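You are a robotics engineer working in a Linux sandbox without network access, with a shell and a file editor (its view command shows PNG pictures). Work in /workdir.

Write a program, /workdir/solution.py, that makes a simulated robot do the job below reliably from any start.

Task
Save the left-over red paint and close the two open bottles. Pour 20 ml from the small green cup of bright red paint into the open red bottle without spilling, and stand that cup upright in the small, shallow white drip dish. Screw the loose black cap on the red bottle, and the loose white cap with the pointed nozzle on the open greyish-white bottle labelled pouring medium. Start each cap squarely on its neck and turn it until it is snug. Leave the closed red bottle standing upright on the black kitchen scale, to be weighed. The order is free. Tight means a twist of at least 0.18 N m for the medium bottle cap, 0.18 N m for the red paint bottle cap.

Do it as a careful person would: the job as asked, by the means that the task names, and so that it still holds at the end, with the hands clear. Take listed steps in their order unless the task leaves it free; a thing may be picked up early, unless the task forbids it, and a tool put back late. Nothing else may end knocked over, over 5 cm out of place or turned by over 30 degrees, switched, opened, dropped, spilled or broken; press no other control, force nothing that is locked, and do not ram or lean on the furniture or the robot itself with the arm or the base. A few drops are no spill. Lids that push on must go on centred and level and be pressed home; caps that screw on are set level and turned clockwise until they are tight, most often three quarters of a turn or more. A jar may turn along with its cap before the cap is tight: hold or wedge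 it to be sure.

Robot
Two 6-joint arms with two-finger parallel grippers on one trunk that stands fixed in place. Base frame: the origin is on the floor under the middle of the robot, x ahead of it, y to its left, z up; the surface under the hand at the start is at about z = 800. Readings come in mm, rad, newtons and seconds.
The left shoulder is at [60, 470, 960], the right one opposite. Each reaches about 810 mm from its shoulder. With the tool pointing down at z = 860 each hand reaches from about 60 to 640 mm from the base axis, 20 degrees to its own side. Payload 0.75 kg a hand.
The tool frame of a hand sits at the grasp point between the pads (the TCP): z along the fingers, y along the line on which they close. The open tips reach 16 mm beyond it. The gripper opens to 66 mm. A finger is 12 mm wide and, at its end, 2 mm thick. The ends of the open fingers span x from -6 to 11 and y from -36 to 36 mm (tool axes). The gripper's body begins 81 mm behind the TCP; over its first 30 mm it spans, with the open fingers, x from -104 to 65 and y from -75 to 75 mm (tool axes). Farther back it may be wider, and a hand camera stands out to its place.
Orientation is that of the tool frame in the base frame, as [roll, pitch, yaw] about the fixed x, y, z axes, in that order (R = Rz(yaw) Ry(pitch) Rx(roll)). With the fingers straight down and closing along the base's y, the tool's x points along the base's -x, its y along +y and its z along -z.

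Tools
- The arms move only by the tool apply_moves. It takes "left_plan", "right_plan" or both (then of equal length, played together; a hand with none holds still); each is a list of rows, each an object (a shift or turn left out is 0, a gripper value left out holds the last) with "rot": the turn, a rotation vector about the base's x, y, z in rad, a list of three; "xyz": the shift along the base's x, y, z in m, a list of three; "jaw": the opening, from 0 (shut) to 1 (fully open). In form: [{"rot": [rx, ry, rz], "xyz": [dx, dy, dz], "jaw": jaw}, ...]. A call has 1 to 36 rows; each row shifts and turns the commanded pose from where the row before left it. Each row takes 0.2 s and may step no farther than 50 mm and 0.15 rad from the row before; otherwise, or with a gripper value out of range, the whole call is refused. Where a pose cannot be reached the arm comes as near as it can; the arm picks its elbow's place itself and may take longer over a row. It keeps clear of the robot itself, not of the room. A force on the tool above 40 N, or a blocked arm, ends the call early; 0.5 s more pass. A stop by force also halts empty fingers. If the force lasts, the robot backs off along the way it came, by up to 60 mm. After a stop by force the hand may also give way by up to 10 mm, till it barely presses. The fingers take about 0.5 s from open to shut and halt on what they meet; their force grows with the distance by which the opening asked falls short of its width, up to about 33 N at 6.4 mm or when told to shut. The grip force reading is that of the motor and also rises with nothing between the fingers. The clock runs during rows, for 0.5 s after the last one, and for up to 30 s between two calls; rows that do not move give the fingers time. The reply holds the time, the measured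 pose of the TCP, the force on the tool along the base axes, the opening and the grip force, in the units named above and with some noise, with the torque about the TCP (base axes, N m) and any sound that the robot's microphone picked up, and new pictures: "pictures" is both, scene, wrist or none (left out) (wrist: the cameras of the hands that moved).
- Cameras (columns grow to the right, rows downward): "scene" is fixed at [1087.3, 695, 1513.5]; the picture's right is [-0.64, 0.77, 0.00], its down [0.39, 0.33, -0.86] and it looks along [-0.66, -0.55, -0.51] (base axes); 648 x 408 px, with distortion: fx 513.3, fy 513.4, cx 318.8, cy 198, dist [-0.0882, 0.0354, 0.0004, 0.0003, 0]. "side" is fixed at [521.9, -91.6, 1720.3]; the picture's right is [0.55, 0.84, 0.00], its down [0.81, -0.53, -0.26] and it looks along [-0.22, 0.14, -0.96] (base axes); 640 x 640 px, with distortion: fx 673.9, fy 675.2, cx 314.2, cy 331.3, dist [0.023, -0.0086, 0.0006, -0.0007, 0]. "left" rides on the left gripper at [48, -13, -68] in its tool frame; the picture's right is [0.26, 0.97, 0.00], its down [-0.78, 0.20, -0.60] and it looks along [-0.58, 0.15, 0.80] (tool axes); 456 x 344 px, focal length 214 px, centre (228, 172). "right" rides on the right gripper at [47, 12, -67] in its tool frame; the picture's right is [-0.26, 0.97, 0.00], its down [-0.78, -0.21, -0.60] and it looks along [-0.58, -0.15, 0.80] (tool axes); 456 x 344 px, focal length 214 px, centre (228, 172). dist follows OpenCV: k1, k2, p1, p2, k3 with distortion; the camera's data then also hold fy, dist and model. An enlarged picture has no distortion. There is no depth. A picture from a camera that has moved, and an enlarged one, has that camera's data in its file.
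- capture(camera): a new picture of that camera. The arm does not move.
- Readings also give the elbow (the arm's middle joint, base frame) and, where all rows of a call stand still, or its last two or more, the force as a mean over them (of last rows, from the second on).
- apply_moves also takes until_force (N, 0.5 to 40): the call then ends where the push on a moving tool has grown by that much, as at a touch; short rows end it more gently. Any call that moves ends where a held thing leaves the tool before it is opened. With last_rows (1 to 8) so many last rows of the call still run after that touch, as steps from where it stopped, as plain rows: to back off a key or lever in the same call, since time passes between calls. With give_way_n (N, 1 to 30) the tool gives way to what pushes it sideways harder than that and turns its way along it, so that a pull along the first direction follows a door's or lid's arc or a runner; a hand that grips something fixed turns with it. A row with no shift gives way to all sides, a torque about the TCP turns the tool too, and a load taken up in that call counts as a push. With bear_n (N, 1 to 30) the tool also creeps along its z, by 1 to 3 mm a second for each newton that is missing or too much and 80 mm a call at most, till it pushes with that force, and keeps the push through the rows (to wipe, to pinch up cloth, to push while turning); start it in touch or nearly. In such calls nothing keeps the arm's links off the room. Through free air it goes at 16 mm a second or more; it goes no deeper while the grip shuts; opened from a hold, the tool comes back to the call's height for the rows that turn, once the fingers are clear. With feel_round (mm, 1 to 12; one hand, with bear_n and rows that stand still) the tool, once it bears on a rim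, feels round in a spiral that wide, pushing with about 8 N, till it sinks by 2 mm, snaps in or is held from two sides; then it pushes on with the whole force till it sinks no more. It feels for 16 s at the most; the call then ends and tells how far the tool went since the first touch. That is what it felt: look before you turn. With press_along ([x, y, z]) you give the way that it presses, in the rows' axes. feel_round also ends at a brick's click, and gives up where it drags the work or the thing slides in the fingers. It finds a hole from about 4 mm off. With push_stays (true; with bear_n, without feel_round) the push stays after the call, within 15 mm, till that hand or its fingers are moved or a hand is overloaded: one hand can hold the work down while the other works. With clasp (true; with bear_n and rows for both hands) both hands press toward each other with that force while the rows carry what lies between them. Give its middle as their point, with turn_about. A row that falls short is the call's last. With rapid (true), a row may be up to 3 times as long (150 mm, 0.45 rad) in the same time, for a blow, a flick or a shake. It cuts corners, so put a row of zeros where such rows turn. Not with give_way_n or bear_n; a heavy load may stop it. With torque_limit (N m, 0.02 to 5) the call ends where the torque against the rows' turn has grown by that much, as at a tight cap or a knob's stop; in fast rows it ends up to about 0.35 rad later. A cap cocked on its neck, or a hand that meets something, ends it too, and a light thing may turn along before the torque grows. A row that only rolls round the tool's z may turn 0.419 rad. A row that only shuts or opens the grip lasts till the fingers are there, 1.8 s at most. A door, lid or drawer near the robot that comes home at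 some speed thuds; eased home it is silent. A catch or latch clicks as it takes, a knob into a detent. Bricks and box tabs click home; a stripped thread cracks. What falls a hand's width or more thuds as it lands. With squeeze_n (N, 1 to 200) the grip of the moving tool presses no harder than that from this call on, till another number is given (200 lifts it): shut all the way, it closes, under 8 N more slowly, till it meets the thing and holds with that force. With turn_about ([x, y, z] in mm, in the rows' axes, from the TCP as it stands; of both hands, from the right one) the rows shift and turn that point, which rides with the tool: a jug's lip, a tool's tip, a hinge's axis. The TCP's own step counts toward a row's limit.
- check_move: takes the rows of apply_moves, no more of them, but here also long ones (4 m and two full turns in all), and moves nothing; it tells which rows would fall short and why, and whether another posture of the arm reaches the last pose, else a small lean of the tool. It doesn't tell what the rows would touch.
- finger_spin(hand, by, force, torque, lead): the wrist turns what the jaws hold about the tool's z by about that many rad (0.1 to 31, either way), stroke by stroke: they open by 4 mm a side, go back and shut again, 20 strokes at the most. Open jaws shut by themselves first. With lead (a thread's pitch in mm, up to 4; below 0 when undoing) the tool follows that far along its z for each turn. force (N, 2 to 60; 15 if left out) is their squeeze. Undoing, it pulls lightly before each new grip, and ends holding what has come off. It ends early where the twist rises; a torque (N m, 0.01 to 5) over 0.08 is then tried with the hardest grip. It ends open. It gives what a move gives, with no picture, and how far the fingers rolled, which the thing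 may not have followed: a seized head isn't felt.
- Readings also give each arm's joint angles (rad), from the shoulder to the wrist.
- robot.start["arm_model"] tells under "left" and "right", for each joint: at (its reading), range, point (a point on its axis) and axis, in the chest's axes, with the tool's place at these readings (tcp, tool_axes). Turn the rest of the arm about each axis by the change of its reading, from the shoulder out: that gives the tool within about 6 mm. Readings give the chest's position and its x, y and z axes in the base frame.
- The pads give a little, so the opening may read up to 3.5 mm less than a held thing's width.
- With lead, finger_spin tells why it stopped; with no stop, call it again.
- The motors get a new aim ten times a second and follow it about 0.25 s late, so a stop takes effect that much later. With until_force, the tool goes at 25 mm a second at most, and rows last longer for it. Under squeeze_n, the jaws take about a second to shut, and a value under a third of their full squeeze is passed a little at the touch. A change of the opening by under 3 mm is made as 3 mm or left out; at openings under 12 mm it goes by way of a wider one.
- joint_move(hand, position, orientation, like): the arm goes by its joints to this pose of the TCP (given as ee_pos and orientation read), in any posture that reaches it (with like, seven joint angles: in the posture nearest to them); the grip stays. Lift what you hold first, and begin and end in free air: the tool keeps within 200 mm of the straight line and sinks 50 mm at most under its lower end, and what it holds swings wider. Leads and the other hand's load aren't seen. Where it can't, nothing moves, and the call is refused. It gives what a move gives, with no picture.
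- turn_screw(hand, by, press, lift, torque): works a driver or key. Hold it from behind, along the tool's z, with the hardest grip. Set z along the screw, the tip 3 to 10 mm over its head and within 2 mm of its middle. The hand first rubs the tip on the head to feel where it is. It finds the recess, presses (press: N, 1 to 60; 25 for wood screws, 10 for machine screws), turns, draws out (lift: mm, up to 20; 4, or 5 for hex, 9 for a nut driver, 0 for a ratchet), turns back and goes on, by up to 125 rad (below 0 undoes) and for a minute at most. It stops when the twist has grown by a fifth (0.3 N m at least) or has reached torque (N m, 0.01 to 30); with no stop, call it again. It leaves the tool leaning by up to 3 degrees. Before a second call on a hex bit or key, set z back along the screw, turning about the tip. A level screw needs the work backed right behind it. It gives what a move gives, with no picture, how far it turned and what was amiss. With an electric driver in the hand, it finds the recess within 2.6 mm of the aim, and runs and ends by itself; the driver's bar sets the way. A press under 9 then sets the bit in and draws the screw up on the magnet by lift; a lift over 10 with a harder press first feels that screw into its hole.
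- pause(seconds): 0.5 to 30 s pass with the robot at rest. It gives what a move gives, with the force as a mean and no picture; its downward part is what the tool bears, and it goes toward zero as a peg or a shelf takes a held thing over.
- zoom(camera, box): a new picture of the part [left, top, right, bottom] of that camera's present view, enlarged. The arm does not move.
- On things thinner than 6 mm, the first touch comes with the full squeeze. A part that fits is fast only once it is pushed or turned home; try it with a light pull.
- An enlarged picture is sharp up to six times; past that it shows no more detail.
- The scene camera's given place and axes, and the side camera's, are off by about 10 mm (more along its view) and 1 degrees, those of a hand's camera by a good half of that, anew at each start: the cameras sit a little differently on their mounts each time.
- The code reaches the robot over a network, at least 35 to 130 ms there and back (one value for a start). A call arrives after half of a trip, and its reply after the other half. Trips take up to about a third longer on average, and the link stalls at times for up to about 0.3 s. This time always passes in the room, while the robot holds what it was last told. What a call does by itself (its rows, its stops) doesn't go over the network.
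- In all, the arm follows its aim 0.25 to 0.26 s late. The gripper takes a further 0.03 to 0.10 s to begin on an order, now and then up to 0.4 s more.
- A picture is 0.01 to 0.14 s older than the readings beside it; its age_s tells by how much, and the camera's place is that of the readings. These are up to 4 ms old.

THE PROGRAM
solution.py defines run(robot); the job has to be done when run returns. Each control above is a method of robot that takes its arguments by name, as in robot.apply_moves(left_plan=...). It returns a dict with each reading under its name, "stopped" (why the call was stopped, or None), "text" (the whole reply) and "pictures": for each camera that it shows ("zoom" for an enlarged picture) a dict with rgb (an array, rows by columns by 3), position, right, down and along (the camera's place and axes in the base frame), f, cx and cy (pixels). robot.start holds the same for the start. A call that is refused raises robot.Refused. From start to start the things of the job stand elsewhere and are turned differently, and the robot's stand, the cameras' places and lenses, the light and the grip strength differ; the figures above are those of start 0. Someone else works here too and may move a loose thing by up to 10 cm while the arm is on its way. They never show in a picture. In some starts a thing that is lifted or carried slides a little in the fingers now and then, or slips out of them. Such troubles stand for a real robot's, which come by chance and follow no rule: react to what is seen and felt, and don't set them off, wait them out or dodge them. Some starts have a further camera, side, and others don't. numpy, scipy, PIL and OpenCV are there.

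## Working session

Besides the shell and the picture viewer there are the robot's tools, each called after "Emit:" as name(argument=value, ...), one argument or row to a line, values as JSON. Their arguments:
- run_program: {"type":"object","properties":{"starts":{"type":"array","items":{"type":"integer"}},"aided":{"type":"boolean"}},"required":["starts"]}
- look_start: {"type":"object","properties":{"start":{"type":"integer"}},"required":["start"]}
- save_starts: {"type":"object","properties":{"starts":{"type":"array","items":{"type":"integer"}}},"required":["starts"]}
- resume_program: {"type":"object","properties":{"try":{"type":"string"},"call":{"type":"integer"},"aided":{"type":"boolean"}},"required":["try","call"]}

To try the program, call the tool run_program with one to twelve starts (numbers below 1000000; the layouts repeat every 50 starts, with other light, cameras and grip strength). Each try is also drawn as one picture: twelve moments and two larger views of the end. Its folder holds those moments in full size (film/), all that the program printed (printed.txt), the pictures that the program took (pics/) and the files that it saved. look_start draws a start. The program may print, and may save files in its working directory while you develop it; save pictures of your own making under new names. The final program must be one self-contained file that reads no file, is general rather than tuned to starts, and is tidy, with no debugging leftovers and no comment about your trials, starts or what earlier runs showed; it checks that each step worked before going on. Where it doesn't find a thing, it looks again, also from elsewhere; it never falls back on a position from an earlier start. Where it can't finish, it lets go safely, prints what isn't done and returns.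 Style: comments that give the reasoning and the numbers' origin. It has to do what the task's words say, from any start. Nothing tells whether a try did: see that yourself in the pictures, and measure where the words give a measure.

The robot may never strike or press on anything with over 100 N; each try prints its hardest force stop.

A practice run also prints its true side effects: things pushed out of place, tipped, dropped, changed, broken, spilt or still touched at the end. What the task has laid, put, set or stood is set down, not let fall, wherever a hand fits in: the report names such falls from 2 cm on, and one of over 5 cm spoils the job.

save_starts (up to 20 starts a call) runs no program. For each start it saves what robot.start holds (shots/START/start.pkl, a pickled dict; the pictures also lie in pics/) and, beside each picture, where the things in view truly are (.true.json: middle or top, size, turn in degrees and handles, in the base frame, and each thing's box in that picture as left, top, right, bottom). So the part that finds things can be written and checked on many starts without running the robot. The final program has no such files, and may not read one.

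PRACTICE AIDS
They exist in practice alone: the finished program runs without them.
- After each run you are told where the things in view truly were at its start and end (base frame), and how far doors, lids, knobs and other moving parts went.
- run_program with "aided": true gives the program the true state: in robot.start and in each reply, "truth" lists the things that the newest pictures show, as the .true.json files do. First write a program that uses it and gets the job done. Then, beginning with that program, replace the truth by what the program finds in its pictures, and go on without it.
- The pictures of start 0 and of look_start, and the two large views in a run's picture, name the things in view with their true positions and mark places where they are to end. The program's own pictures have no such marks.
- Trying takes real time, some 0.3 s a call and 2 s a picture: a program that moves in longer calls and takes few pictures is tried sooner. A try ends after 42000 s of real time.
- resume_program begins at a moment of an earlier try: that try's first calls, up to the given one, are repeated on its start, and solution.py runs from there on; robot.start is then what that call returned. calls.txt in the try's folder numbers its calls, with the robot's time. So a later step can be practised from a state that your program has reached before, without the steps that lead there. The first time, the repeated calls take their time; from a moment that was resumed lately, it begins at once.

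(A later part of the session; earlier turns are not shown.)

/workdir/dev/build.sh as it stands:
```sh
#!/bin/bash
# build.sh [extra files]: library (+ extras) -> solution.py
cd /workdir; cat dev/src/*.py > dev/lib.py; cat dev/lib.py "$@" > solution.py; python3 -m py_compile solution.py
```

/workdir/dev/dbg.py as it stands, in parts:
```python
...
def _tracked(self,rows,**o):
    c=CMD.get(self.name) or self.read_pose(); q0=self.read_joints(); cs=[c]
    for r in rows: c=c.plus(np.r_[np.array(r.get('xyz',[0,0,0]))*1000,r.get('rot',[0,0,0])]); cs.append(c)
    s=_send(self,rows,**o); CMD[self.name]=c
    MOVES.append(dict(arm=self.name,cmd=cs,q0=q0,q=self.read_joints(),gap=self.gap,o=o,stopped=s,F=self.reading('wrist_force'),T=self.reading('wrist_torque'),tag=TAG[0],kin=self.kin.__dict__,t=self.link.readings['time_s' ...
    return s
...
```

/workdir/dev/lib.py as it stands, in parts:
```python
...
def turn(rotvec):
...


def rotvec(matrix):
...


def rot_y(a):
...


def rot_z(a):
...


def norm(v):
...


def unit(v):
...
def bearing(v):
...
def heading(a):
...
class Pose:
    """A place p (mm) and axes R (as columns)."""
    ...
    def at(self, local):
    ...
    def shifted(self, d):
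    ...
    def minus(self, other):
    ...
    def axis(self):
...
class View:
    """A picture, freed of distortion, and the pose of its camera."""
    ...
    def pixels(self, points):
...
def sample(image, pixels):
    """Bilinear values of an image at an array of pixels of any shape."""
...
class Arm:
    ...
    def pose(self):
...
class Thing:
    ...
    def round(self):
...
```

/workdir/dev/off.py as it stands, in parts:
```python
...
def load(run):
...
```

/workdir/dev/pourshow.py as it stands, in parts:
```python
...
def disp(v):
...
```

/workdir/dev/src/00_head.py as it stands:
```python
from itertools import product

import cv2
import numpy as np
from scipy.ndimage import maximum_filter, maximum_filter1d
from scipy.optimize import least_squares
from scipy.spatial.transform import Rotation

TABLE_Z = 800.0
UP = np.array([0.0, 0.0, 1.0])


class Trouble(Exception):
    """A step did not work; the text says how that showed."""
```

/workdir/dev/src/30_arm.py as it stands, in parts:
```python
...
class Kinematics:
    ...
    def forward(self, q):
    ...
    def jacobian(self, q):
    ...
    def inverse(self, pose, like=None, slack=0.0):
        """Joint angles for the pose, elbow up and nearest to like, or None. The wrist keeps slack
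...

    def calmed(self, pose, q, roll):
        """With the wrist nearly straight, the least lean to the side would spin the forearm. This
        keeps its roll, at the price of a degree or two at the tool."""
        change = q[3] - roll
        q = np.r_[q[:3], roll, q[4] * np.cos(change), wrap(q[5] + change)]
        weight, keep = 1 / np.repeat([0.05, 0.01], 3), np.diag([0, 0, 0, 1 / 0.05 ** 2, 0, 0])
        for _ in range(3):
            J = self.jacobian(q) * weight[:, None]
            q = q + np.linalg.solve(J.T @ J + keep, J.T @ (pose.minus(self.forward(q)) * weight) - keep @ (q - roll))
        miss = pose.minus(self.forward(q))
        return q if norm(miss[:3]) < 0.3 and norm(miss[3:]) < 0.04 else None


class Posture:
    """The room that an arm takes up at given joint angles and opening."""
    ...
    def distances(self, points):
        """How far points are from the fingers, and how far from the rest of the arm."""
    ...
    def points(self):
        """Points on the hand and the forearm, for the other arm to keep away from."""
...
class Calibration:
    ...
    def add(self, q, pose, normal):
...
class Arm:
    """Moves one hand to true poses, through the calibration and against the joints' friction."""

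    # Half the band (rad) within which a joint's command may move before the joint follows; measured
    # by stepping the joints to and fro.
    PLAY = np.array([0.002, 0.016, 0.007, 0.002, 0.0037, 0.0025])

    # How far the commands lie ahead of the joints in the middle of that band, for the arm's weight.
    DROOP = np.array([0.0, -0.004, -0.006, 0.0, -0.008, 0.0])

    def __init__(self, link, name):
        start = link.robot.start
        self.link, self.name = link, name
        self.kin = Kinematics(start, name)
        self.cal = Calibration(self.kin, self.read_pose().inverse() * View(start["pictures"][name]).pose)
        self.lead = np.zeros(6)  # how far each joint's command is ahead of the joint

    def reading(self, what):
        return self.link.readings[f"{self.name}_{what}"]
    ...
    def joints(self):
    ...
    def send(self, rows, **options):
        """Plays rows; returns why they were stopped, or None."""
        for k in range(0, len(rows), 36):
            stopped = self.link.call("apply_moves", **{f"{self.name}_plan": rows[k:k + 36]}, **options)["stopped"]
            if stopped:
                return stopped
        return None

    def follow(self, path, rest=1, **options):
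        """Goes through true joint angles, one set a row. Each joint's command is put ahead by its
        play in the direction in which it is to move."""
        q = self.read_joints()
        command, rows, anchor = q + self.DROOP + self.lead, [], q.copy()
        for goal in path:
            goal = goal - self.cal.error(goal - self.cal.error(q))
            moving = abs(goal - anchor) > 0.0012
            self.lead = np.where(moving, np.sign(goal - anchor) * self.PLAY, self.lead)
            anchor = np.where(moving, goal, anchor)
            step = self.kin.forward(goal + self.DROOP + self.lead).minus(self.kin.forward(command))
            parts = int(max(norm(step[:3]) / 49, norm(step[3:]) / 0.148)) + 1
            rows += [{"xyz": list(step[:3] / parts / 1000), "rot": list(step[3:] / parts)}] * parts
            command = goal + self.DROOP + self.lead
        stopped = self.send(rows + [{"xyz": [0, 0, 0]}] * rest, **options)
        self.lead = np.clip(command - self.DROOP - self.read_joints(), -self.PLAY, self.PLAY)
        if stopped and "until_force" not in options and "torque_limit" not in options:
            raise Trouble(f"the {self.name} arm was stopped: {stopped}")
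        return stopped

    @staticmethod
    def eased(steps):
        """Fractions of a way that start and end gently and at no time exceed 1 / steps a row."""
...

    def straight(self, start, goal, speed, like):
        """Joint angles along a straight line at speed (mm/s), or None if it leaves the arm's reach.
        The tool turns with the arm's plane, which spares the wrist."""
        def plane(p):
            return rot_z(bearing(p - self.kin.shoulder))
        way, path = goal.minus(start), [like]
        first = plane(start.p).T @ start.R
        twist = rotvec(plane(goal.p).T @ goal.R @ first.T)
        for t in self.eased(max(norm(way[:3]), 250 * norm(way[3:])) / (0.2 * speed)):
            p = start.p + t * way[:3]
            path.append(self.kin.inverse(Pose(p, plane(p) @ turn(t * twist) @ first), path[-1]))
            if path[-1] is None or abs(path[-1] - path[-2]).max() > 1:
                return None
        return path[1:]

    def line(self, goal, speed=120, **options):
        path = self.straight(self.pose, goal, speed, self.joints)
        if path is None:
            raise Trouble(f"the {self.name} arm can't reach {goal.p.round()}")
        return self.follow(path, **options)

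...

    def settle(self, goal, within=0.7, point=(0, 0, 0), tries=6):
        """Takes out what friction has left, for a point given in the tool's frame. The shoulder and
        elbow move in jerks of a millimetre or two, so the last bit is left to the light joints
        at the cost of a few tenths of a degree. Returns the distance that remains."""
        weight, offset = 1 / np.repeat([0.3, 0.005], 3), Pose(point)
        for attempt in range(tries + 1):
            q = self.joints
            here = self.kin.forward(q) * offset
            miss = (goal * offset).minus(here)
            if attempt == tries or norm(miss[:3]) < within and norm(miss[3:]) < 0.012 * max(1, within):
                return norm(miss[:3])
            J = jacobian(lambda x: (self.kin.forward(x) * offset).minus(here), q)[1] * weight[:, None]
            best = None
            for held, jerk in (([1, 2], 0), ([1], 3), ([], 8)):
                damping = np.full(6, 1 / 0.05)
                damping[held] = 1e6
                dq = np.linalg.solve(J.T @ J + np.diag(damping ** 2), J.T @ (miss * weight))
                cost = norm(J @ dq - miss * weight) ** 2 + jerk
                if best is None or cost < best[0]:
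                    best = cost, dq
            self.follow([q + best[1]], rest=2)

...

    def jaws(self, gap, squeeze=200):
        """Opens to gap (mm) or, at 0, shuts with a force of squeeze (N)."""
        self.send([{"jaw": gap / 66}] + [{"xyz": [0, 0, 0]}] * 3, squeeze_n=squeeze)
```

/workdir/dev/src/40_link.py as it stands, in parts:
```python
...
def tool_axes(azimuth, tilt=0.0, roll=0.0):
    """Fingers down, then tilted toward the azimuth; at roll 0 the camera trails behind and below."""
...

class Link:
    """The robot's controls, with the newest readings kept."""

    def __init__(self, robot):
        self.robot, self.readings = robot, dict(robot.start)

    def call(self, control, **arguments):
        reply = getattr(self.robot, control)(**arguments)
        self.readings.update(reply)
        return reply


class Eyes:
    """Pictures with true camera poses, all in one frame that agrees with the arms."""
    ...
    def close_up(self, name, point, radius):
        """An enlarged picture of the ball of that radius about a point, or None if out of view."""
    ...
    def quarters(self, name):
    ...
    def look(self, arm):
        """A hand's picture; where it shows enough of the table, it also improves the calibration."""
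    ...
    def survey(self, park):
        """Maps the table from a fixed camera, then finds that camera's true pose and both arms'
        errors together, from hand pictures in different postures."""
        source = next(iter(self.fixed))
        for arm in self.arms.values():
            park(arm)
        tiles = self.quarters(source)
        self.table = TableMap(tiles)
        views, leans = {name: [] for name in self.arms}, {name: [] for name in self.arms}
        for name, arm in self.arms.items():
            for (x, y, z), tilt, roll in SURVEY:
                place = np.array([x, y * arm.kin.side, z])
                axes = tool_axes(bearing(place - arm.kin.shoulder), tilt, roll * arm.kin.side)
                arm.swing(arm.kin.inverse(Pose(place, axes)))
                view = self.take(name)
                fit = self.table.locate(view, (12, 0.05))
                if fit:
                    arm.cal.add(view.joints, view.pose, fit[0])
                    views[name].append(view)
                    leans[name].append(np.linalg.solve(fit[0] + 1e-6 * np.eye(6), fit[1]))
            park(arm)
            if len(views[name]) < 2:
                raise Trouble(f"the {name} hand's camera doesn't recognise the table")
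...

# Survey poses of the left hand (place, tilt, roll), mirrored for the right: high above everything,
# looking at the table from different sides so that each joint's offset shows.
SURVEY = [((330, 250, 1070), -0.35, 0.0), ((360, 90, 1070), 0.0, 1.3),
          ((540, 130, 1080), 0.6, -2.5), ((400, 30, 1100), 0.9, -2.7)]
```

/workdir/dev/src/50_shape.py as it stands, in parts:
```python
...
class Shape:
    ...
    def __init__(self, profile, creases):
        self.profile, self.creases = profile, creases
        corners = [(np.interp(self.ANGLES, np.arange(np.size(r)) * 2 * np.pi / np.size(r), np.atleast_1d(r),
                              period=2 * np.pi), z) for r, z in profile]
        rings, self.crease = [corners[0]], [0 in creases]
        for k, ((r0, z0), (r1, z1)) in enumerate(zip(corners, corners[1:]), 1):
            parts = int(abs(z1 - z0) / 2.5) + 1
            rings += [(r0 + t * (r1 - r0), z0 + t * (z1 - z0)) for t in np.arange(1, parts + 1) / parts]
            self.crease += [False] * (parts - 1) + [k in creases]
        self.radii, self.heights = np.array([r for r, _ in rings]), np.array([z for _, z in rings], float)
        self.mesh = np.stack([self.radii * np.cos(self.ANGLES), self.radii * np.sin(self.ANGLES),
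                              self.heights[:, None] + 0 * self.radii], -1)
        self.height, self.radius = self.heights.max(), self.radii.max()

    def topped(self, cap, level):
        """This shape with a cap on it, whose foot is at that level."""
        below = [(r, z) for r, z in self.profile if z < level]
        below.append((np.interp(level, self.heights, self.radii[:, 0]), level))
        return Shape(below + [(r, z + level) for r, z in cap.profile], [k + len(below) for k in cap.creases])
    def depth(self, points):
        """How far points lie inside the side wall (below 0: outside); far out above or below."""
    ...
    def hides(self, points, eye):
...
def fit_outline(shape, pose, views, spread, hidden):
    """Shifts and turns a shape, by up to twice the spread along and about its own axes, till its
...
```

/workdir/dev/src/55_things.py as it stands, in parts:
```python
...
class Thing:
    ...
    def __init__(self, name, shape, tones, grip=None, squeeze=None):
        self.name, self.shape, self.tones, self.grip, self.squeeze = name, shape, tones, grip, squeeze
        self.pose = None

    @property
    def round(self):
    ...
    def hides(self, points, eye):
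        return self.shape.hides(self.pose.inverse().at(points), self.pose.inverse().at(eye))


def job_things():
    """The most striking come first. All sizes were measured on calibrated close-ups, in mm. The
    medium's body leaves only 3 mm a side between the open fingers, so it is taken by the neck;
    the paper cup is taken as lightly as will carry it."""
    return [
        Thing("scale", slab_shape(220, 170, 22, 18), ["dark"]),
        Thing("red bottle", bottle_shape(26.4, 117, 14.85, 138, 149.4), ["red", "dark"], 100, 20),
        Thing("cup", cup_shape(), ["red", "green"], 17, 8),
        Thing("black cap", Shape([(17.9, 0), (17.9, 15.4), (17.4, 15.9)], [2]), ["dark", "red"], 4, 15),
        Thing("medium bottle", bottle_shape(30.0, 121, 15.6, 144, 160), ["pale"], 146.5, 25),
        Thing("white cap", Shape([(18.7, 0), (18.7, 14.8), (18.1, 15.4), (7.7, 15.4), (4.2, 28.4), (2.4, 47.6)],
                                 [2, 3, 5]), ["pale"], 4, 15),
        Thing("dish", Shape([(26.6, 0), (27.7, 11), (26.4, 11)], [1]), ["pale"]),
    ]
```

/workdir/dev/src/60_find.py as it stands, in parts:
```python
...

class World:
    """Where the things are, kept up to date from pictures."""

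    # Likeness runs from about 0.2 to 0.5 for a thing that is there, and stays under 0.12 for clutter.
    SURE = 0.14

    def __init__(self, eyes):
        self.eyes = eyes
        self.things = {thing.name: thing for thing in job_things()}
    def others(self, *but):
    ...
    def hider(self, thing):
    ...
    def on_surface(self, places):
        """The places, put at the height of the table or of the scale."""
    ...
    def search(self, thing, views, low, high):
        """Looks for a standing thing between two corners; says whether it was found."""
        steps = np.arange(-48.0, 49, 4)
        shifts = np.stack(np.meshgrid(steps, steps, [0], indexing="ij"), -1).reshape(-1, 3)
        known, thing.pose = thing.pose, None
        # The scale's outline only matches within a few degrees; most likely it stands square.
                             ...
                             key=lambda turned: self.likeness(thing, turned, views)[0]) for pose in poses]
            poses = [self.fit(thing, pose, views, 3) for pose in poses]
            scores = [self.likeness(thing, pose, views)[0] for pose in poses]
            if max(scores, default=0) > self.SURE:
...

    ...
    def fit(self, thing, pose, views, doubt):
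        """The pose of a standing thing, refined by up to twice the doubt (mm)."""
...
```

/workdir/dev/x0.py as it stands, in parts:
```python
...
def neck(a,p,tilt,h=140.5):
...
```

View /workdir/dev/m1.png

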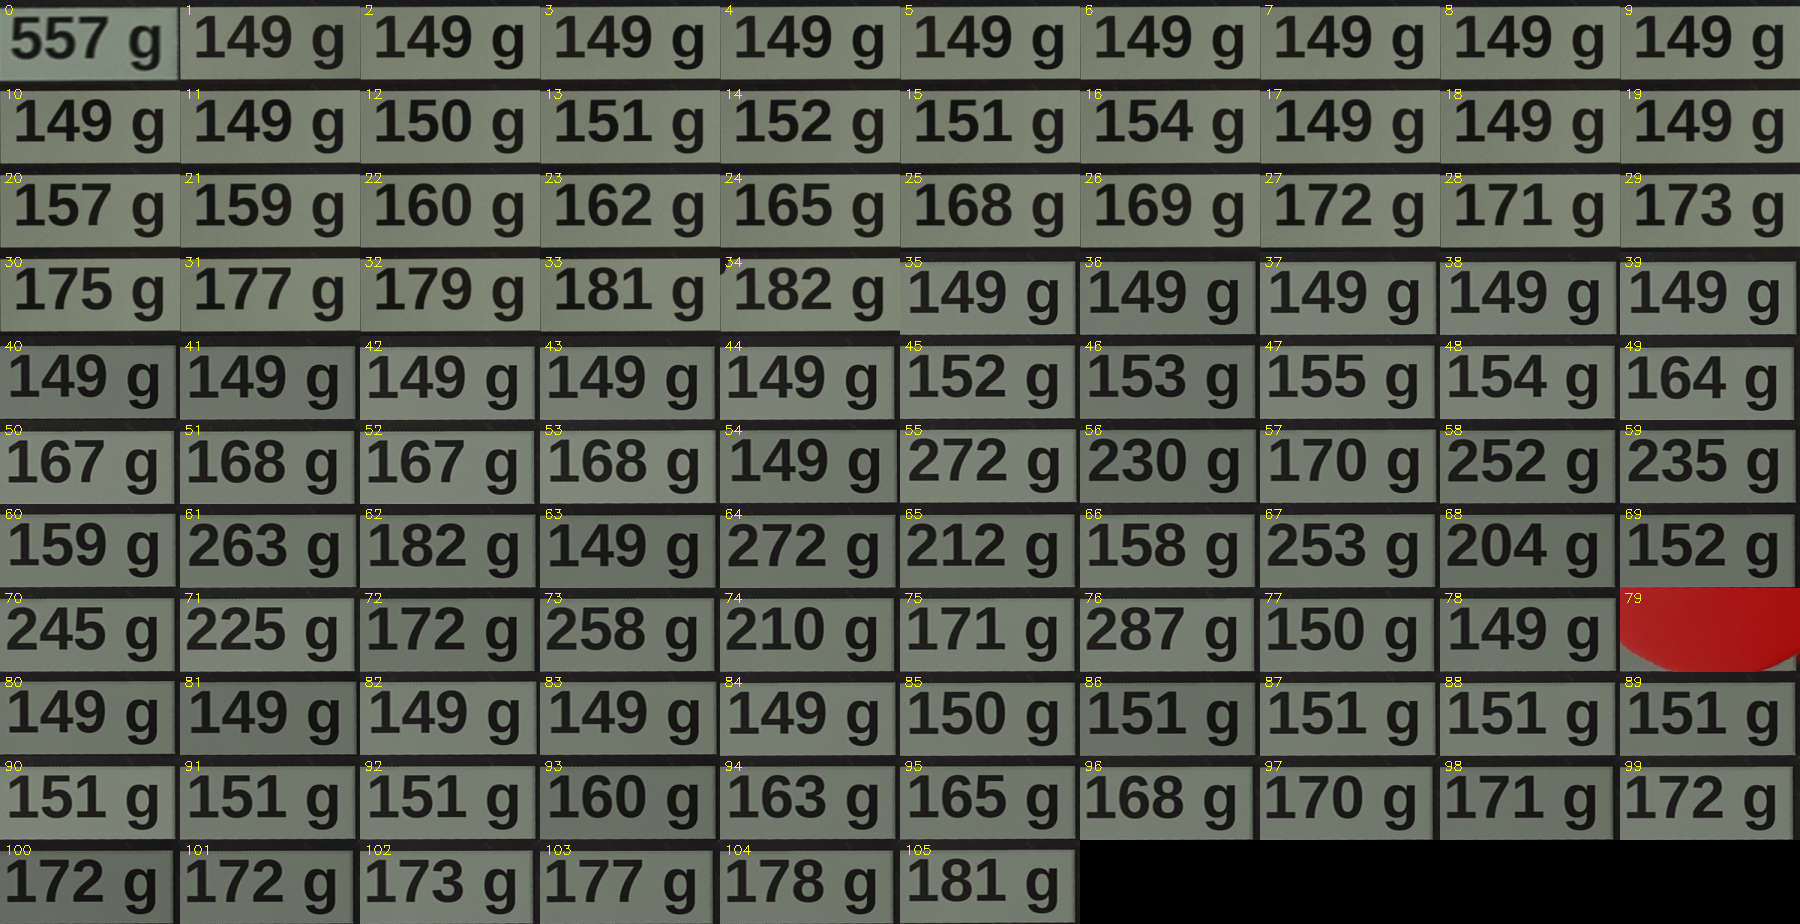

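```bash
cd /workdir; cat > dev/t.py <<'E'
from off import *
out=pickle.load(open('dev/disp.pkl','rb'))
lab=[557]+[149]*11+[150,151,152,151,154,149,149,149,157,159,160,162,165,168,169,172,171,173,175,177,179,181,182]+[149]*10+[152,153,155,154,164,167,168,167,168,149,272,230,170,252,235,159,263,182,149,272,212,158,253,204,152,245,225,172,258,210,171,287,150,149,None]+[149]*5+[150]+[151]*7+[160,163,165,168,170,171,172,172,172,173,177,178,181]
assert len(lab)==len(out)
acc={d:[] for d in range(10)}; prof=[]
for (run,name,r,f),l in zip(out,lab):
    if l is None: continue
    a=np.radians((r[2]+45)%90-45); u,w=np.meshgrid(np.arange(-30,30,.2)+.1,np.arange(-12,12,.2)+.1)
    P=np.stack([u*np.cos(a)-w*np.sin(a),u*np.sin(a)+w*np.cos(a)],-1)/.2+r[0]
    g=sample(f.astype(np.float32).mean(2),P); ink=np.clip((np.percentile(g,75)-g)/(np.percentile(g,75)-np.percentile(g,8)),0,1)
    prof.append(ink)
    for k,c in enumerate(str(l)): acc[int(c)].append(ink[10:90,15+55*k:70+55*k])
m=np.mean(prof,0); print(np.round(m[10:100].mean(0)[::5]*10).astype(int),np.round(m[:,15:180].mean(1)[::5]*10).astype(int))
T=[np.mean(acc[d],0) for d in range(10)]
cv2.imwrite('dev/m1.png',cv2.resize(255-np.hstack(T)*255,None,fx=2,fy=2))
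S=[np.round(9*cv2.resize(t,(7,10),interpolation=cv2.INTER_AREA)).astype(int) for t in T]
for row in range(10): print('    '+' '.join(''.join(map(str,s[row])) for s in S))
E
python3 dev/t.py
```

```text
[1 0 0 0 0 1 3 3 3 7 7 7 2 2 1 0 1 4 4 4 4 4 5 6 6 3 1 0 4 5 5 4 4 4 6 5 4 1 0 0 0 0 0 0 1 5 6 6 3 2 2 3 8 8 6 0 0 0 0 0] [1 0 0 4 6 5 4 3 4 4 4 4 4 4 4 7 6 0 0 0 0 0 0 0]
    1014540 0003420 1014541 1014541 0000243 0144444 0003541 0344444 0014541 0014530
    1079797 0169940 1288897 1188798 0001797 0297777 0069897 1588889 1288688 0189797
    1294049 0464940 0583059 1483059 0005887 0393000 0394035 0000058 0493049 0593059
    0492029 0103940 0000069 0000059 0028387 0394541 0592320 0000394 0394059 0592029
    0592029 0003940 0000496 1004884 0175087 0499898 0697897 0000870 0059894 0495159
    2592029 1003940 1005961 2002588 1581087 1242049 0694059 1004930 2396269 0179979
    3493039 1003940 1069500 3120029 1887798 1000029 0592029 1007810 2691029 6002129
    2296169 1003940 1496111 2694149 1344488 1593159 0395059 1019600 2593039 3274169
    1059995 0499999 1799999 1189998 3000087 3189997 4069897 3029500 2189798 0179994
    0002320 0122222 0222222 0002320 1000022 1013320 1002320 1012100 0002320 0003320[ WARN:0@0.538] global loadsave.cpp:1063 imwrite_ Unsupported depth image for selected encoder is fallbacked to CV_8U.
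```

View /workdir/dev/m1.png

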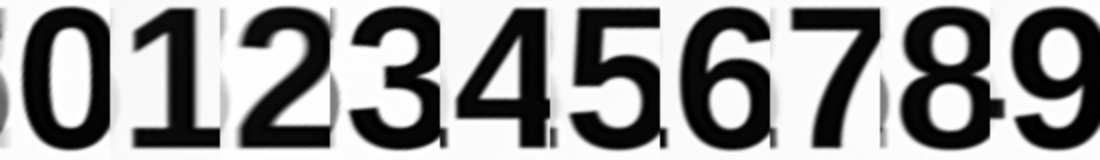

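```bash
cd /workdir; sed -i 's/ink\[10:90,15+55\*k:70+55\*k\]/ink[14:86,22+55*k:77+55*k]/; s/(7,10)/(7,9)/; s/range(10): print(.    .+/range(9): print("    "+/' dev/t.py; python3 dev/t.py 2>/dev/null | tail -9 > dev/digits.txt; cat dev/digits.txt
python3 - <<'E'
d=open('/workdir/dev/digits.txt').read()
open('/workdir/dev/src/65_scale.py','w').write('''

# ---------------------------------------------------------------- the scale's display

# Places on the scale, from the middle of its foot; the display (60 x 24 mm) is at the robot's end.
DISPLAY, PAN = np.array([-88.0, 0, 18]), np.array([18.0, 0, 18])

# The display's figures 0 to 9, each 11 x 14.4 mm, as ink (0 to 9) in 7 x 9 cells.
FIGURES = """
'''+d.rstrip('\n')+'''"""


def read_display(view, scale):
    """The grams that a picture shows on the scale with that pose, or None."""
    def patch(middle, angle, left, top, width, height):
        """Brightness on the scale's top, 5 values a mm, upright as seen from the robot."""
        right, down = np.meshgrid(left + np.arange(0.1, width, 0.2), top + np.arange(0.1, height, 0.2))
        local = np.stack([-down, -right, 0 * right], -1) @ rot_z(angle).T + middle
        return sample(grey, view.pixels(scale.at(local)))

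    def standard(cells):
        cells = np.reshape(cells, (-1, 63))
        return unit(cells - cells.mean(1, keepdims=True) + 1e-6)
    grey = view.rgb.astype(np.float32).mean(2)
    around = patch(DISPLAY, 0, -40, -19, 80, 38)
    lit = around > np.percentile(around, [25, 85]).mean()
    outlines = cv2.findContours(lit.astype(np.uint8), cv2.RETR_EXTERNAL, cv2.CHAIN_APPROX_SIMPLE)[0]
    if not outlines:
        return None
    (u, v), size, degrees = cv2.minAreaRect(max(outlines, key=cv2.contourArea))
    if abs(np.sort(size) / 5 - [24, 60]).max() > 3:
        return None
    middle, angle = DISPLAY + [19 - v / 5, 40 - u / 5, 0], -np.radians((degrees + 45) % 90 - 45)
    figures = np.array([list(word) for word in FIGURES.split()], float).reshape(9, 10, 7).swapaxes(0, 1)
    best = 0.85, None  # the right figures correlate at over 0.9
    for count, across, down in product((1, 2, 3), (-0.6, 0, 0.6), (-0.6, 0, 0.6)):
        # The number and its "g" are centred together.
        ink = -patch(middle, angle, across - 9.1 - 5.5 * count, down - 9.2, 11 * count, 14.4)
        cells = cv2.resize(ink, (7 * count, 9), interpolation=cv2.INTER_AREA).reshape(9, count, 7).swapaxes(0, 1)
        match = standard(cells) @ standard(figures).T
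        worst = match.max(1).min() + 0.05 * (count - 1)  # the middle of three figures is also a number
        if worst > best[0] and match.max(1).min() > 0.85:
            best = worst, int("".join(map(str, match.argmax(1))))
    return best[1]
''')
E
dev/build.sh; cat > dev/t2.py <<'E'
from off import *
exec(open('dev/t.py').read().split('\n')[2])
k=0; bad=0
for run in ['012_start3','015_start3','016_start3','017_start3']:
    V,T=load('runs/'+run)
    for v in V:
        if v.tag=='display':
            rs=[]
            for bl in (0,3,5):
                w=View.__new__(View); w.__dict__.update(v.__dict__)
                if bl: w.rgb=np.clip(cv2.GaussianBlur(v.rgb,None,bl*v.f/norm(v.pose.p-[290,300,818])/5)+np.random.randn(*v.rgb.shape)*8,0,255).astype(np.uint8)
                rs.append(read_display(w,Pose([379,301,800],rot_z(.02))))
            if any(r!=lab[k] for r in rs): print(k,lab[k],rs,end='; ')
            k+=1
print()
for run in sorted(glob.glob('runs/023*')):
    V,T=load(run); print([(v.name,read_display(v,Pose([*T['kitchen scale']['centre'][:2],800]))) for v in V if v.tag=='display'])
E
python3 dev/t2.py
```

```text
    0389840 0168500 0489840 0489850 0004870 1888882 0279840 4888885 0589850 0489840
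    1873692 2879500 3963792 3973693 0018880 2952221 1884692 2444594 2961594 2973792
    3940294 2329500 2410493 2310394 0076780 2940000 3930110 0000770 3940394 4930295
    4930196 0029500 0001782 0014781 0481780 3978860 5947740 0004920 1784781 4930296
    4930196 0029500 0017940 0039840 1830780 3863694 5974793 0018600 0587861 1985896
    4930196 0029500 0288300 0001495 6833883 0000197 5930295 0059200 4930296 0266396
    2950394 0029500 1882000 4620196 7888998 3510296 3930295 0088000 5920197 1310394
    0785881 2459743 5976663 3985794 0000780 3975793 1884792 0197000 3973694 1985881
    0168720 3766674 4777774 0378740 0000560 0378730 0268730 0174000 0378740 0378620
35 149 [149, 149, None]; 37 149 [149, 149, None]; 38 149 [149, 149, None]; 40 149 [149, 149, None]; 41 149 [149, 149, None]; 42 149 [149, 149, None]; 44 149 [149, 149, None]; 49 164 [164, 164, None]; 50 167 [167, 167, None]; 51 168 [168, 168, None]; 52 167 [167, 167, None]; 53 168 [168, 168, None]; 54 149 [149, 149, None]; 61 263 [263, 263, None]; 62 182 [182, 182, None]; 63 149 [149, 149, None]; 66 158 [158, 158, 5]; 68 204 [204, 204, None]; 73 258 [258, 258, 5]; 76 287 [287, 287, None]; 78 149 [149, 149, None]; 80 149 [149, 149, None]; 81 149 [149, 149, None]; 82 149 [149, 149, None]; 83 149 [149, 149, None]; 84 149 [149, 149, None]; 93 160 [160, 160, None]; 94 163 [163, 163, None]; 95 165 [165, 165, None]; 96 168 [168, 168, None]; 105 181 [181, 181, None]; 
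[('side', 0), ('scene', 0)]
[('side', 0), ('scene', 0)]
[('side', 0), ('scene', 0)]
[('side', None), ('scene', None)]
[('side', 0), ('scene', 0)]
[('side', 0), ('scene', 0)]
```

```bash
cd /workdir; python3 - <<'E'
p='dev/src/65_scale.py'; s=open(p).read()
i=s.index('    best = 0.85')
s=s[:i]+'''    # The number and its "g" are centred together, so the first ink tells how many figures there are.
    text = patch(middle, angle, -28, -9.2, 56, 14.4)
    first = np.argmax(text.min(0) < np.percentile(text, [3, 80]).mean()) / 5 - 28
    count, best, grams = int(np.clip(round((-8.2 - first) / 5.5), 1, 3)), 0.8, None
    for across, down in product((-0.6, 0, 0.6), repeat=2):
        ink = -patch(middle, angle, across - 9.1 - 5.5 * count, down - 9.2, 11 * count, 14.4)
        cells = cv2.resize(ink, (7 * count, 9), interpolation=cv2.INTER_AREA).reshape(9, count, 7).swapaxes(0, 1)
        match = standard(cells) @ standard(figures).T  # over 0.9 for the right figure in a sharp picture
        if match.max(1).min() > best:
            best, grams = match.max(1).min(), int("".join(map(str, match.argmax(1))))
    return grams
'''
open(p,'w').write(s)
E
dev/build.sh; python3 dev/t2.py
```

```text
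76 287 [287, 287, None]; 
[('side', 0), ('scene', 0)]
[('side', 0), ('scene', 0)]
[('side', 0), ('scene', 0)]
[('side', None), ('scene', None)]
[('side', 0), ('scene', 0)]
[('side', 0), ('scene', 0)]
```

```bash
cd /workdir; python3 - <<'E'
p='dev/src/00_head.py'; s=open(p).read()
s=s.replace('from itertools import product','from collections import namedtuple\nfrom itertools import product'); open(p,'w').write(s)

p='dev/src/30_arm.py'; s=open(p).read()
i=s.index('    def straight(self'); j=s.index('    def line(self')
s=s[:i]+'''    def between(self, start, goal, t):
        """The pose at the share t of a straight way. The tool turns with the arm's plane, which
        spares the wrist; what is upright at both ends stays upright."""
        def plane(p):
            return rot_z(bearing(p - self.kin.shoulder))
        first, p = plane(start.p).T @ start.R, start.p + t * (goal.p - start.p)
        return Pose(p, plane(p) @ turn(t * rotvec(plane(goal.p).T @ goal.R @ first.T)) @ first)

    def straight(self, start, goal, speed, like):
        """Joint angles along a straight line at speed (mm/s), or None if it leaves the arm's reach."""
        way = goal.minus(start)
        steps = self.eased(max(norm(way[:3]), 250 * norm(way[3:])) / (0.2 * speed))
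        return self.kin.trace([self.between(start, goal, t) for t in steps], like)

'''+s[j:]
s=s.replace('''    def calmed(self, pose, q, roll):''','''    def trace(self, poses, like=None, slack=0.0):
        """Joint angles for poses in a row, or None if one is out of reach or a joint would jump."""
        path = []
        for pose in poses:
            q = self.inverse(pose, like, slack)
            if q is None or like is not None and abs(q - like).max() > 1:
                return None
            path.append(q)
            like = q
        return path

    def calmed(self, pose, q, roll):''')
i=s.index('    def settle(self'); j=s.index('    def jaws(self')
s=s[:i]+'''    def settle(self, goal, within=0.7, point=(0, 0, 0), height=None, tries=6):
        """Takes out what friction has left, for a point given in the tool's frame: to within so many
        mm, or those of height up and down. The shoulder and elbow move in jerks of a millimetre or
        two, so the last bit is left to the light joints at the cost of a few tenths of a degree."""
        allowed, offset = np.array([within, within, height or within]), Pose(point)
        weight = np.r_[within / allowed / 0.3, [1 / 0.005] * 3]
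        for _ in range(tries):
            q = self.joints
            here = self.kin.forward(q) * offset
            miss = (goal * offset).minus(here)
            if norm(miss[:3] / allowed) < 1 and norm(miss[3:]) < 0.017 * max(1, within):
                break
            J = jacobian(lambda x: (self.kin.forward(x) * offset).minus(here), q)[1] * weight[:, None]
            best = None
            for held, jerk in (([1, 2], 0), ([1], 3), ([], 8)):
                damping = np.full(6, 1 / 0.05)
                damping[held] = 1e6
                dq = np.linalg.solve(J.T @ J + np.diag(damping ** 2), J.T @ (miss * weight))
                cost = norm(J @ dq - miss * weight) ** 2 + jerk
                if best is None or cost < best[0]:
                    best = cost, dq
            self.follow([q + best[1]], rest=2)

    def go(self, goal, speed=120, **tolerance):
        self.line(goal, speed)
        self.settle(goal, **tolerance)

'''+s[j:]
s=s.replace('''        self.lead = np.zeros(6)  # how far each joint's command is ahead of the joint
''','''        self.lead = np.zeros(6)  # how far each joint's command is ahead of the joint
        self.load = None  # the thing in the fingers
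''')
s=s.replace("PLAY = np.array([0.002, 0.016,","PLAY = np.array([0.002, 0.017,")
s=s.replace('''        if stopped and "until_force" not in options and "torque_limit" not in options:
            raise Trouble(f"the {self.name} arm was stopped: {stopped}")
        return stopped
''','''        if stopped:
            self.lead = -self.DROOP  # after a stop, the command is where the arm is
            raise Trouble(f"the {self.name} arm was stopped: {stopped}")
''')
s=s.replace("def follow(self, path, rest=1, **options):","def follow(self, path, rest=1):").replace('''* rest, **options)''','''* rest)''')
s=s.replace("def line(self, goal, speed=120, **options):","def line(self, goal, speed=120):").replace("        return self.follow(path, **options)","        self.follow(path)")
open(p,'w').write(s)

p='dev/src/50_shape.py'; s=open(p).read()
s=s.replace('''self.radii.max()
''','''self.radii.max()
        # Points on the wall and across the top, some 12 mm apart, for keeping clear of it.
        rings = self.mesh[:, ::max(1, int(140 / self.radius))]
        lid = rings[-1] * np.array([[k, k, 1] for k in (0.25, 0.5, 0.75)])[:, None]
        self.skin = np.r_[rings[:-2:3], rings[-2:], lid].reshape(-1, 3)
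''',1)
open(p,'w').write(s)

p='dev/src/55_things.py'; s=open(p).read()
s=s.replace('''        self.pose = None

''','''        self.rest = None
        self.carrier, self.held = None, None  # the arm that has lifted it, and its pose in that tool's frame

    @property
    def pose(self):
        return self.carrier.pose * self.held if self.carrier else self.rest

    @pose.setter
    def pose(self, pose):
        if self.carrier:
            self.held = self.carrier.pose.inverse() * pose
        else:
            self.rest = pose

    @property
    def opening(self):
        """The fingers pass it with 12 mm to spare on each side, if they open that far."""
        return min(66, 2 * self.shape.radii[self.shape.heights > self.grip].max() + 24)

''')
s=s.replace('''        return self.shape.hides(self.pose.inverse().at(points), self.pose.inverse().at(eye))''','''        local = self.pose.inverse()
        return self.shape.hides(local.at(points), local.at(eye))''')
open(p,'w').write(s)

p='dev/src/60_find.py'; s=open(p).read()
s=s.replace('''            poses = [self.fit(thing, pose, views, 3) for pose in poses]
''','''            if thing.round and known:
                poses = [Pose(pose.p, known.R) for pose in poses]
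            poses = [self.fit(thing, pose, views, 3) for pose in poses]
''')
s+='''
    def find_all(self, views, look_closer):
        """Finds every thing that isn't where it was. look_closer() gives pictures from elsewhere."""
        for thing in self.things.values():
            if thing.carrier or thing.pose and self.likeness(thing, thing.pose, views)[0] > self.SURE:
                continue
            if not self.search(thing, views, *REACH):
                views = views + look_closer()
                if not self.search(thing, views, *REACH):
                    raise Trouble(f"the {thing.name} is not seen standing anywhere in reach")

    def refresh(self, arm, needed=None):
        """Checks with a hand's camera and the fixed ones that nothing has been moved, and follows what
        has. Says whether anything had, by more than a close look at the needed thing would make good."""
        views = [self.eyes.look(arm)] + [self.eyes.take(name) for name in self.eyes.fixed]
        moved = False
        for thing in self.others(*[each.load for each in self.eyes.arms.values()]):
            before = thing.pose
            likeness, sight = self.likeness(thing, before, views)
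            if sight > 0.5 and likeness < 1.5 * self.SURE:
                if self.search(thing, views, before.p - 150, before.p + 150):
                    change = thing.pose.minus(before)
                    moved |= norm(change[:3]) > 10 or norm(change[3:]) > 0.2
                elif thing is needed and likeness < self.SURE:
                    raise Trouble(f"the {thing.name} is no longer where it was")
        return moved

    def close_ups(self, thing, arms):
        middle, radius = thing.pose.at(UP * thing.shape.height / 2), np.hypot(thing.shape.height / 2, thing.shape.radius)
        cameras = [arm.name for arm in arms] + list(self.eyes.fixed)
        return [view for view in (self.eyes.close_up(name, middle, radius + 12) for name in cameras) if view]

    def measure(self, thing, *arms):
        """Refines a standing thing's place from close-ups."""
        views = self.close_ups(thing, arms)
        pose = self.fit(thing, thing.pose, views, 3)
        if self.likeness(thing, pose, views)[0] < self.SURE:
            raise Trouble(f"the {thing.name} is not seen standing where it should")
        thing.pose = pose

    def measure_held(self, thing, *arms):
        """Refines how a thing lies in the fingers: nearly as gripped, or slid and turned between them."""
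        views, guess, hidden = self.close_ups(thing, arms), thing.pose, self.hider(thing)
        twist = 0 if thing.round else 1
        near = [1.2, 1.2, 1.2, 0.025, 0.025, 0.025 * twist]
        pose = fit_outline(thing.shape, guess, views, near, hidden)[0]
        far = fit_outline(thing.shape, guess, views, [4, 4, 6, 0.12, 0.12, 0.1 * twist], hidden)[0]
        far = fit_outline(thing.shape, far, views, near, hidden)[0]
        likeness = [self.likeness(thing, each, views)[0] for each in (pose, far)]
        if max(likeness) < self.SURE:
            raise Trouble(f"the {thing.name} is not seen between the fingers")
        thing.pose = far if likeness[1] > 1.15 * likeness[0] else pose
'''
s=s.replace('''class World:''','''# The part of the table that the hands can reach, as two corners.
REACH = (200, -500), (800, 500)


class World:''')
open(p,'w').write(s)
E
cat > dev/src/70_plan.py <<'E'


# ---------------------------------------------------------------- planning

# Things travel this high above what they stand on: more than the arm sags on its way, and so low
# that a thing which slips has no real fall.
HOVER = 25.0
AROUND = np.radians(np.arange(0, 360, 20))
TILTS = (0, 0.3, -0.3, 0.6, -0.6, 0.9, -0.9)
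PAD, TIPS = np.array([0, 0, 9.0]), np.array([[-3, 0, 16], [8.5, 0, 16]])  # in the tool's frame

# A way to have a hand at a thing: the thing's pose, the tool's in the thing's frame, and the joint
# angles with the hand drawn back from it.
Stance = namedtuple("Stance", "cost arm pose grip joints")


def cheapest(options):
    return min(filter(None, options), key=lambda option: option[0], default=None)


def grip_pose(height, azimuth, tilt):
    """The tool's pose in a thing's frame: the pads on its axis, the fingers' lowest corner at that height."""
    R = tool_axes(azimuth, tilt)
    return Pose(UP * (height - ((TIPS - PAD) @ R[2]).min()) - R @ PAD, R)


def drawn_back(thing, grip):
    """The grip, moved back along the fingers till their tips are 20 mm above or beside the thing."""
    above = (thing.shape.height + 20 - grip.at(TIPS)[:, 2].min()) / max(-grip.axis[2], 0.01)
    beside = (thing.shape.radius + 32) / max(norm(grip.axis[:2]), 0.01)
    return grip.shifted(-grip.axis * max(40, min(above, beside)))


def strain(q):
    """A cost for a rolled forearm, a nearly straight wrist and a wrist near the end of its roll."""
    return 0.5 * abs(q[3]) + 3 * max(0, 0.4 - abs(q[4])) + 0.1 * abs(q[5]) + 2 * max(0, abs(q[5]) - 2.6)


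class Room:
    """What an arm must keep clear of: the table, the other arm, the things (but for some) and more points."""

    def __init__(self, world, arm, but=(), more=()):
        self.arm, self.kin = arm, arm.kin
        self.cloud = np.concatenate([thing.pose.at(thing.shape.skin) for thing in world.others(*but)] + list(more)
                                    + [other.posture.points() for other in world.eyes.arms.values() if other is not arm])

    def clearance(self, q, gap, load=None, grip=None):
        posture = Posture(self.kin, q, gap)
        least = min(np.min(posture.distances(self.cloud)), posture.tool.at(Posture.SKIN)[:, 2].min() - TABLE_Z)
        if load:
            least = min(least, -load.shape.depth((grip * posture.tool.inverse()).at(self.cloud)).max())
        return least

    def stance(self, thing, pose, grip):
        """Rates a grip on a thing at a pose, with the ways in and up; None if it won't do."""
        tool, back = pose * grip, pose * drawn_back(thing, grip)
        poses = [back, tool.shifted((back.p - tool.p) / 2), tool, tool.shifted(UP * (HOVER + 10))]
        path = self.kin.trace(poses, slack=10)
        if path is None or Posture(self.kin, path[2], 66).distances(pose.at(thing.shape.skin))[1].min() < 8:
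            return None
        clear = min(self.clearance(q, thing.opening) for q in path)
        if clear < 7:
            return None
        stretched = self.kin.inverse(poses[3], slack=30) is None
        cost = strain(path[2]) + 0.6 * norm(grip.axis[:2]) + 0.5 * stretched + 4 * max(0, 1 - clear / 30) ** 2
        return Stance(cost, self.arm, pose, grip, path[0])

    def grips(self, thing, pose, tilts=TILTS, height=None):
        """All stances at a standing thing, the best first. The cup's wall is only parallel across its
        spout, and up to half a radian on from there, away from the deeper of its two dents."""
        azimuths = (bearing(pose.R.T @ (pose.p - self.kin.shoulder)) + AROUND if thing.round
                    else np.add.outer([0, np.pi], [0, -0.25, -0.5]).ravel())
        stances = (self.stance(thing, pose, grip_pose(height or thing.grip, azimuth, tilt))
                   for azimuth, tilt in product(azimuths, tilts))
        return sorted(filter(None, stances), key=lambda stance: stance.cost)

    def put(self, thing, grip, like, place, yaws=AROUND):
        """The best stance that stands a gripped thing at a place, coming from joint angles like."""
        stances = filter(None, (self.stance(thing, Pose(place, rot_z(yaw)), grip) for yaw in yaws))
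        return cheapest(stance._replace(cost=stance.cost + self.change(stance.joints, like)) for stance in stances)

    @staticmethod
    def change(q, like):
        """A cost for turning the wrist's joints; past half a turn the short way would cross their stops."""
        moved = abs(q - like)[3:]
        return 0.15 * moved.sum() + 10 * (moved.max() > 2.9)

    def route(self, goal):
        """Joint angles by which the empty hand swings to a goal: straight, or rising at either end."""
        def raised(q):
            tool = self.kin.forward(q)
            inward = -heading(bearing(tool.p - self.kin.shoulder))
            for up, back in ((80, 0), (0, 70), (80, 70), (170, 0), (170, 70), (170, 140)):
                yield self.kin.inverse(tool.shifted(UP * up + inward * back), q)

        def clear(a, b):
            steps = int(abs(b - a) @ [25, 25, 20, 8, 10, 6]) + 2  # about every 20 mm
            return min(min(self.clearance(q, gap), self.kin.forward(q).p[2] - TABLE_Z - 20)
                       for q in np.linspace(a, b, steps))
        start, gap = self.arm.joints, self.arm.gap
        wanted = min(25, clear(start, start) - 3, clear(goal, goal) - 3)
        ends = [[(q, clear(end, q)) for q in [end, *raised(end)] if q is not None] for end in (start, goal)]
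        best = min(5, wanted), None
        for (a, out), (b, into) in sorted(product(*ends), key=lambda o: norm(o[0][0] - start) + norm(o[1][0] - goal)):
            least = min(out, into) if min(out, into) <= best[0] else min(out, into, clear(a, b))
            if least > best[0]:
                best = least, [q for q in (a, b) if q is not start and q is not goal] + [goal]
                if least >= wanted:
                    break
        if best[1] is None:
            raise Trouble(f"the {self.arm.name} hand has no free way")
        return best[1]

    def carry(self, thing, grip, start, goal, like, gap):
        """Tool poses by which a thing goes upright from start to goal, as low as it can; or None."""
        def clear(path):
            return min(self.clearance(q, gap, thing, grip) for q in path)
        first, best = self.kin.trace([start], like), (2, None)
        aside = np.cross(UP, heading(bearing(goal.p - start.p)))
        ways = product((0, 30, 60, 110, 170), (0, 50, -50, 100, -100, 150, -150))
        for lift, detour in sorted(ways, key=lambda way: way[0] + 0.4 * abs(way[1])) if first else ():
            top = max(start.p[2], goal.p[2]) + lift
            up, over = (end.shifted(UP * (top - end.p[2])) for end in (start, goal))
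            corners = [start, up] + [self.arm.between(up, over, 0.5).shifted(aside * detour)] * (detour != 0) + [over, goal]
            corners, path = corners[:1] + [b for a, b in zip(corners, corners[1:]) if norm(b.minus(a)) > 0.01], first
            for a, b in zip(corners, corners[1:]):
                leg = path and self.arm.straight(a, b, 75, path[-1])
                path = leg and path + leg
            least = clear(path) if path else 0
            if least > best[0]:
                best = least, corners[1:]
                if least > min(20, clear(path[:1]) - 3, clear(path[-1:]) - 3):
                    break
        return best[1]


class Pouring:
    """How the cup is held to the bottle. Tipped toward its spout, the paint creeps out at the dents
    beside it; so it goes over the round side of the rim."""

    LIP = np.array([-27.9, 0, 53.6])
    # What the cup's cone holds (ml) up to its lip at a tilt (degrees), integrated from its shape.
    TILT = np.array([20, 28, 36, 40, 44, 48, 52, 56, 60, 64, 68, 72, 76, 80, 84])
    HOLDS = np.array([75.6, 67, 57.5, 52.2, 46.4, 39.9, 33.3, 27, 21.3, 16.1, 11.5, 7.6, 4.2, 1.6, 0])

    def __init__(self, bottle, azimuth):
        self.bottle, self.azimuth = bottle, azimuth

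    def cup(self, degrees):
        """The cup's pose at a tilt. The paint clings to the wall and drops some 10 mm behind the lip,
        so the lip goes 8 mm past the mouth's middle, as low as leaves the wall 4 mm off the neck.
        Nearly upright, the cup can't get that far and keeps back."""
        shape, tilt = self.bottle.shape, np.radians(degrees)
        cos, sin = np.cos(tilt + 0.096), np.sin(tilt + 0.096)  # of the wall, which flares by 5 in 52
        gap = 4 + 4 * max(0, 1 - tilt / 0.5)
        radii, below = shape.radii[-18:, 0], shape.height - shape.heights[-18:]
        high = np.clip((gap + (radii[-2] + 8) * cos) / sin, 8, 28)
        across = min(8, (((high + below) * sin - gap) / max(cos, 0.01) - radii).min())
        R = rot_z(self.azimuth) @ rot_y(tilt) @ rot_z(np.pi)
        return Pose(self.bottle.pose.at(UP * shape.height) + heading(self.azimuth) * across + UP * high - R @ self.LIP, R)

    def ready(self):
        """Where the cup arrives and leaves: a little back from the bottle."""
        return self.cup(0).shifted(UP * 10 - heading(self.azimuth) * 20)

    def tilt_for(self, degrees, ml):
        """The tilt at which ml more have run out than at the given one."""
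        return np.interp(ml - np.interp(degrees, self.TILT, self.HOLDS), -self.HOLDS, self.TILT)


class Planner:
    """Chooses hands, grips and places."""

    def __init__(self, world):
        self.world = world
        self.scale, self.cup, self.red, self.dish = (world.things[name] for name in ("scale", "cup", "red bottle", "dish"))
        # The strip between the things, as first found, is known to be table.
        feet = np.concatenate([thing.pose.at(thing.shape.skin) for thing in world.others()])
        self.strip = np.arange(feet[:, 0].min() + 35, self.scale.pose.p[0] + 80, 20), np.arange(feet[:, 1].min(), feet[:, 1].max(), 20)

    def free_arms(self):
        return [arm for arm in self.world.eyes.arms.values() if not arm.load]

    def spots(self, thing):
        """Free places on the table; the nearest and roomiest first."""
        places = np.array([(x, y, TABLE_Z) for x, y in product(*self.strip)])
        cloud = Room(self.world, thing.carrier or self.free_arms()[0], [thing]).cloud
        cloud = cloud[cloud[:, 2] < TABLE_Z + 250]
        room = norm(places[:, None, :2] - cloud[:, :2]).min(1) - thing.shape.radius
        order = np.argsort(norm(places - thing.pose.p) - 3 * np.minimum(room, 60))
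        return [place for place in places[order[room[order] > 25]] if self.world.on_surface(place)[2] == TABLE_Z]

    def carriable(self, room, thing, pick, goal):
        start = pick.pose.shifted(UP * HOVER) * pick.grip
        return room.carry(thing, pick.grip, start, goal * pick.grip, pick.joints, thing.opening - 12) is not None

    def transfer(self, thing, pose, place, yaws=AROUND):
        """The best stance in which to take a thing at a pose, so as to stand it at a place."""
        options = []
        for arm in self.free_arms():
            room, least = Room(self.world, arm, [thing]), np.inf
            for pick in room.grips(thing, pose):
                put = pick.cost < least and room.put(thing, pick.grip, pick.joints, place, yaws)
                if put:
                    least = min(least, pick.cost + put.cost)
                    options.append((pick.cost + put.cost, room, pick, put))
        for cost, room, pick, put in sorted(options, key=lambda option: option[0])[:6]:
            if self.carriable(room, thing, pick, put.pose.shifted(UP * HOVER)):
                return pick._replace(cost=cost)
        return None

    def stopover(self, thing, plan):
        """A pose on the table to which a thing can be brought, and from which plan(pose) has a way."""
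        options = []
        for place in self.spots(thing)[::3]:
            for yaw in [bearing(thing.pose.R[:, 0])] if thing.round else AROUND[::3]:
                onward = plan(Pose(place, rot_z(yaw)))
                yaws = yaw + np.array([0, -0.2, 0.2]) if not thing.round or thing.name == "medium bottle" else AROUND
                there = onward and self.transfer(thing, thing.pose, place, yaws)
                if there:
                    options.append((onward.cost + there.cost, place, yaws))
            if len(options) > 3:
                break
        if not options:
            raise Trouble(f"no hand can get at the {thing.name} as it stands")
        return cheapest(options)[1:]

    def pourings(self, room, grip, like):
        """For a grip on the cup, the best direction to pour in: (cost, pouring, joint angles), or None."""
        options = []
        for azimuth in AROUND:
            pouring = Pouring(self.red, azimuth)
            cups = [pouring.ready()] + [pouring.cup(degrees) for degrees in range(0, 85, 12)]
            path = room.kin.trace([cup * grip for cup in cups], slack=15)
            clear = min(room.clearance(q, 50) for q in path) if path else 0
            if clear > 8:
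                cost = (np.mean([strain(q) for q in path[4:]]) + 0.5 * abs(np.diff(path, axis=0))[:, 3].sum()
                        + room.change(path[0], like) + 3 * max(0, 1 - clear / 20) ** 2)
                options.append((cost, pouring, path))
        return cheapest(options)

    def pour_grip(self, pose):
        """The best stance at the cup for pouring; better if it also reaches the dish."""
        options = []
        for arm in self.free_arms():
            room = Room(self.world, arm, [self.cup])
            for pick in room.grips(self.cup, pose):
                pour = pick.cost < min([option.cost for option in options], default=np.inf) and self.pourings(room, pick.grip, pick.joints)
                if pour and self.carriable(room, self.cup, pick, pour[1].ready()):
                    put = room.put(self.cup, pick.grip, pour[2][0], self.dish.pose.p)
                    options.append(pick._replace(cost=pick.cost + pour[0] + min(put.cost if put else 4, 4)))
        return cheapest(options)

    def lookout(self, arm, pourer, path):
        """Joint angles at which a hand's camera sees the scale's display while the other pours."""
        postures = [Posture(pourer.kin, q, 50) for q in path]
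        room = Room(self.world, arm, more=[posture.points() for posture in postures])
        corners = self.scale.pose.at(DISPLAY + np.array(list(product((-16, 16), (-36, 0, 36), [0]))))
        middle, lens = corners.mean(0), self.world.eyes.lens[arm.name]
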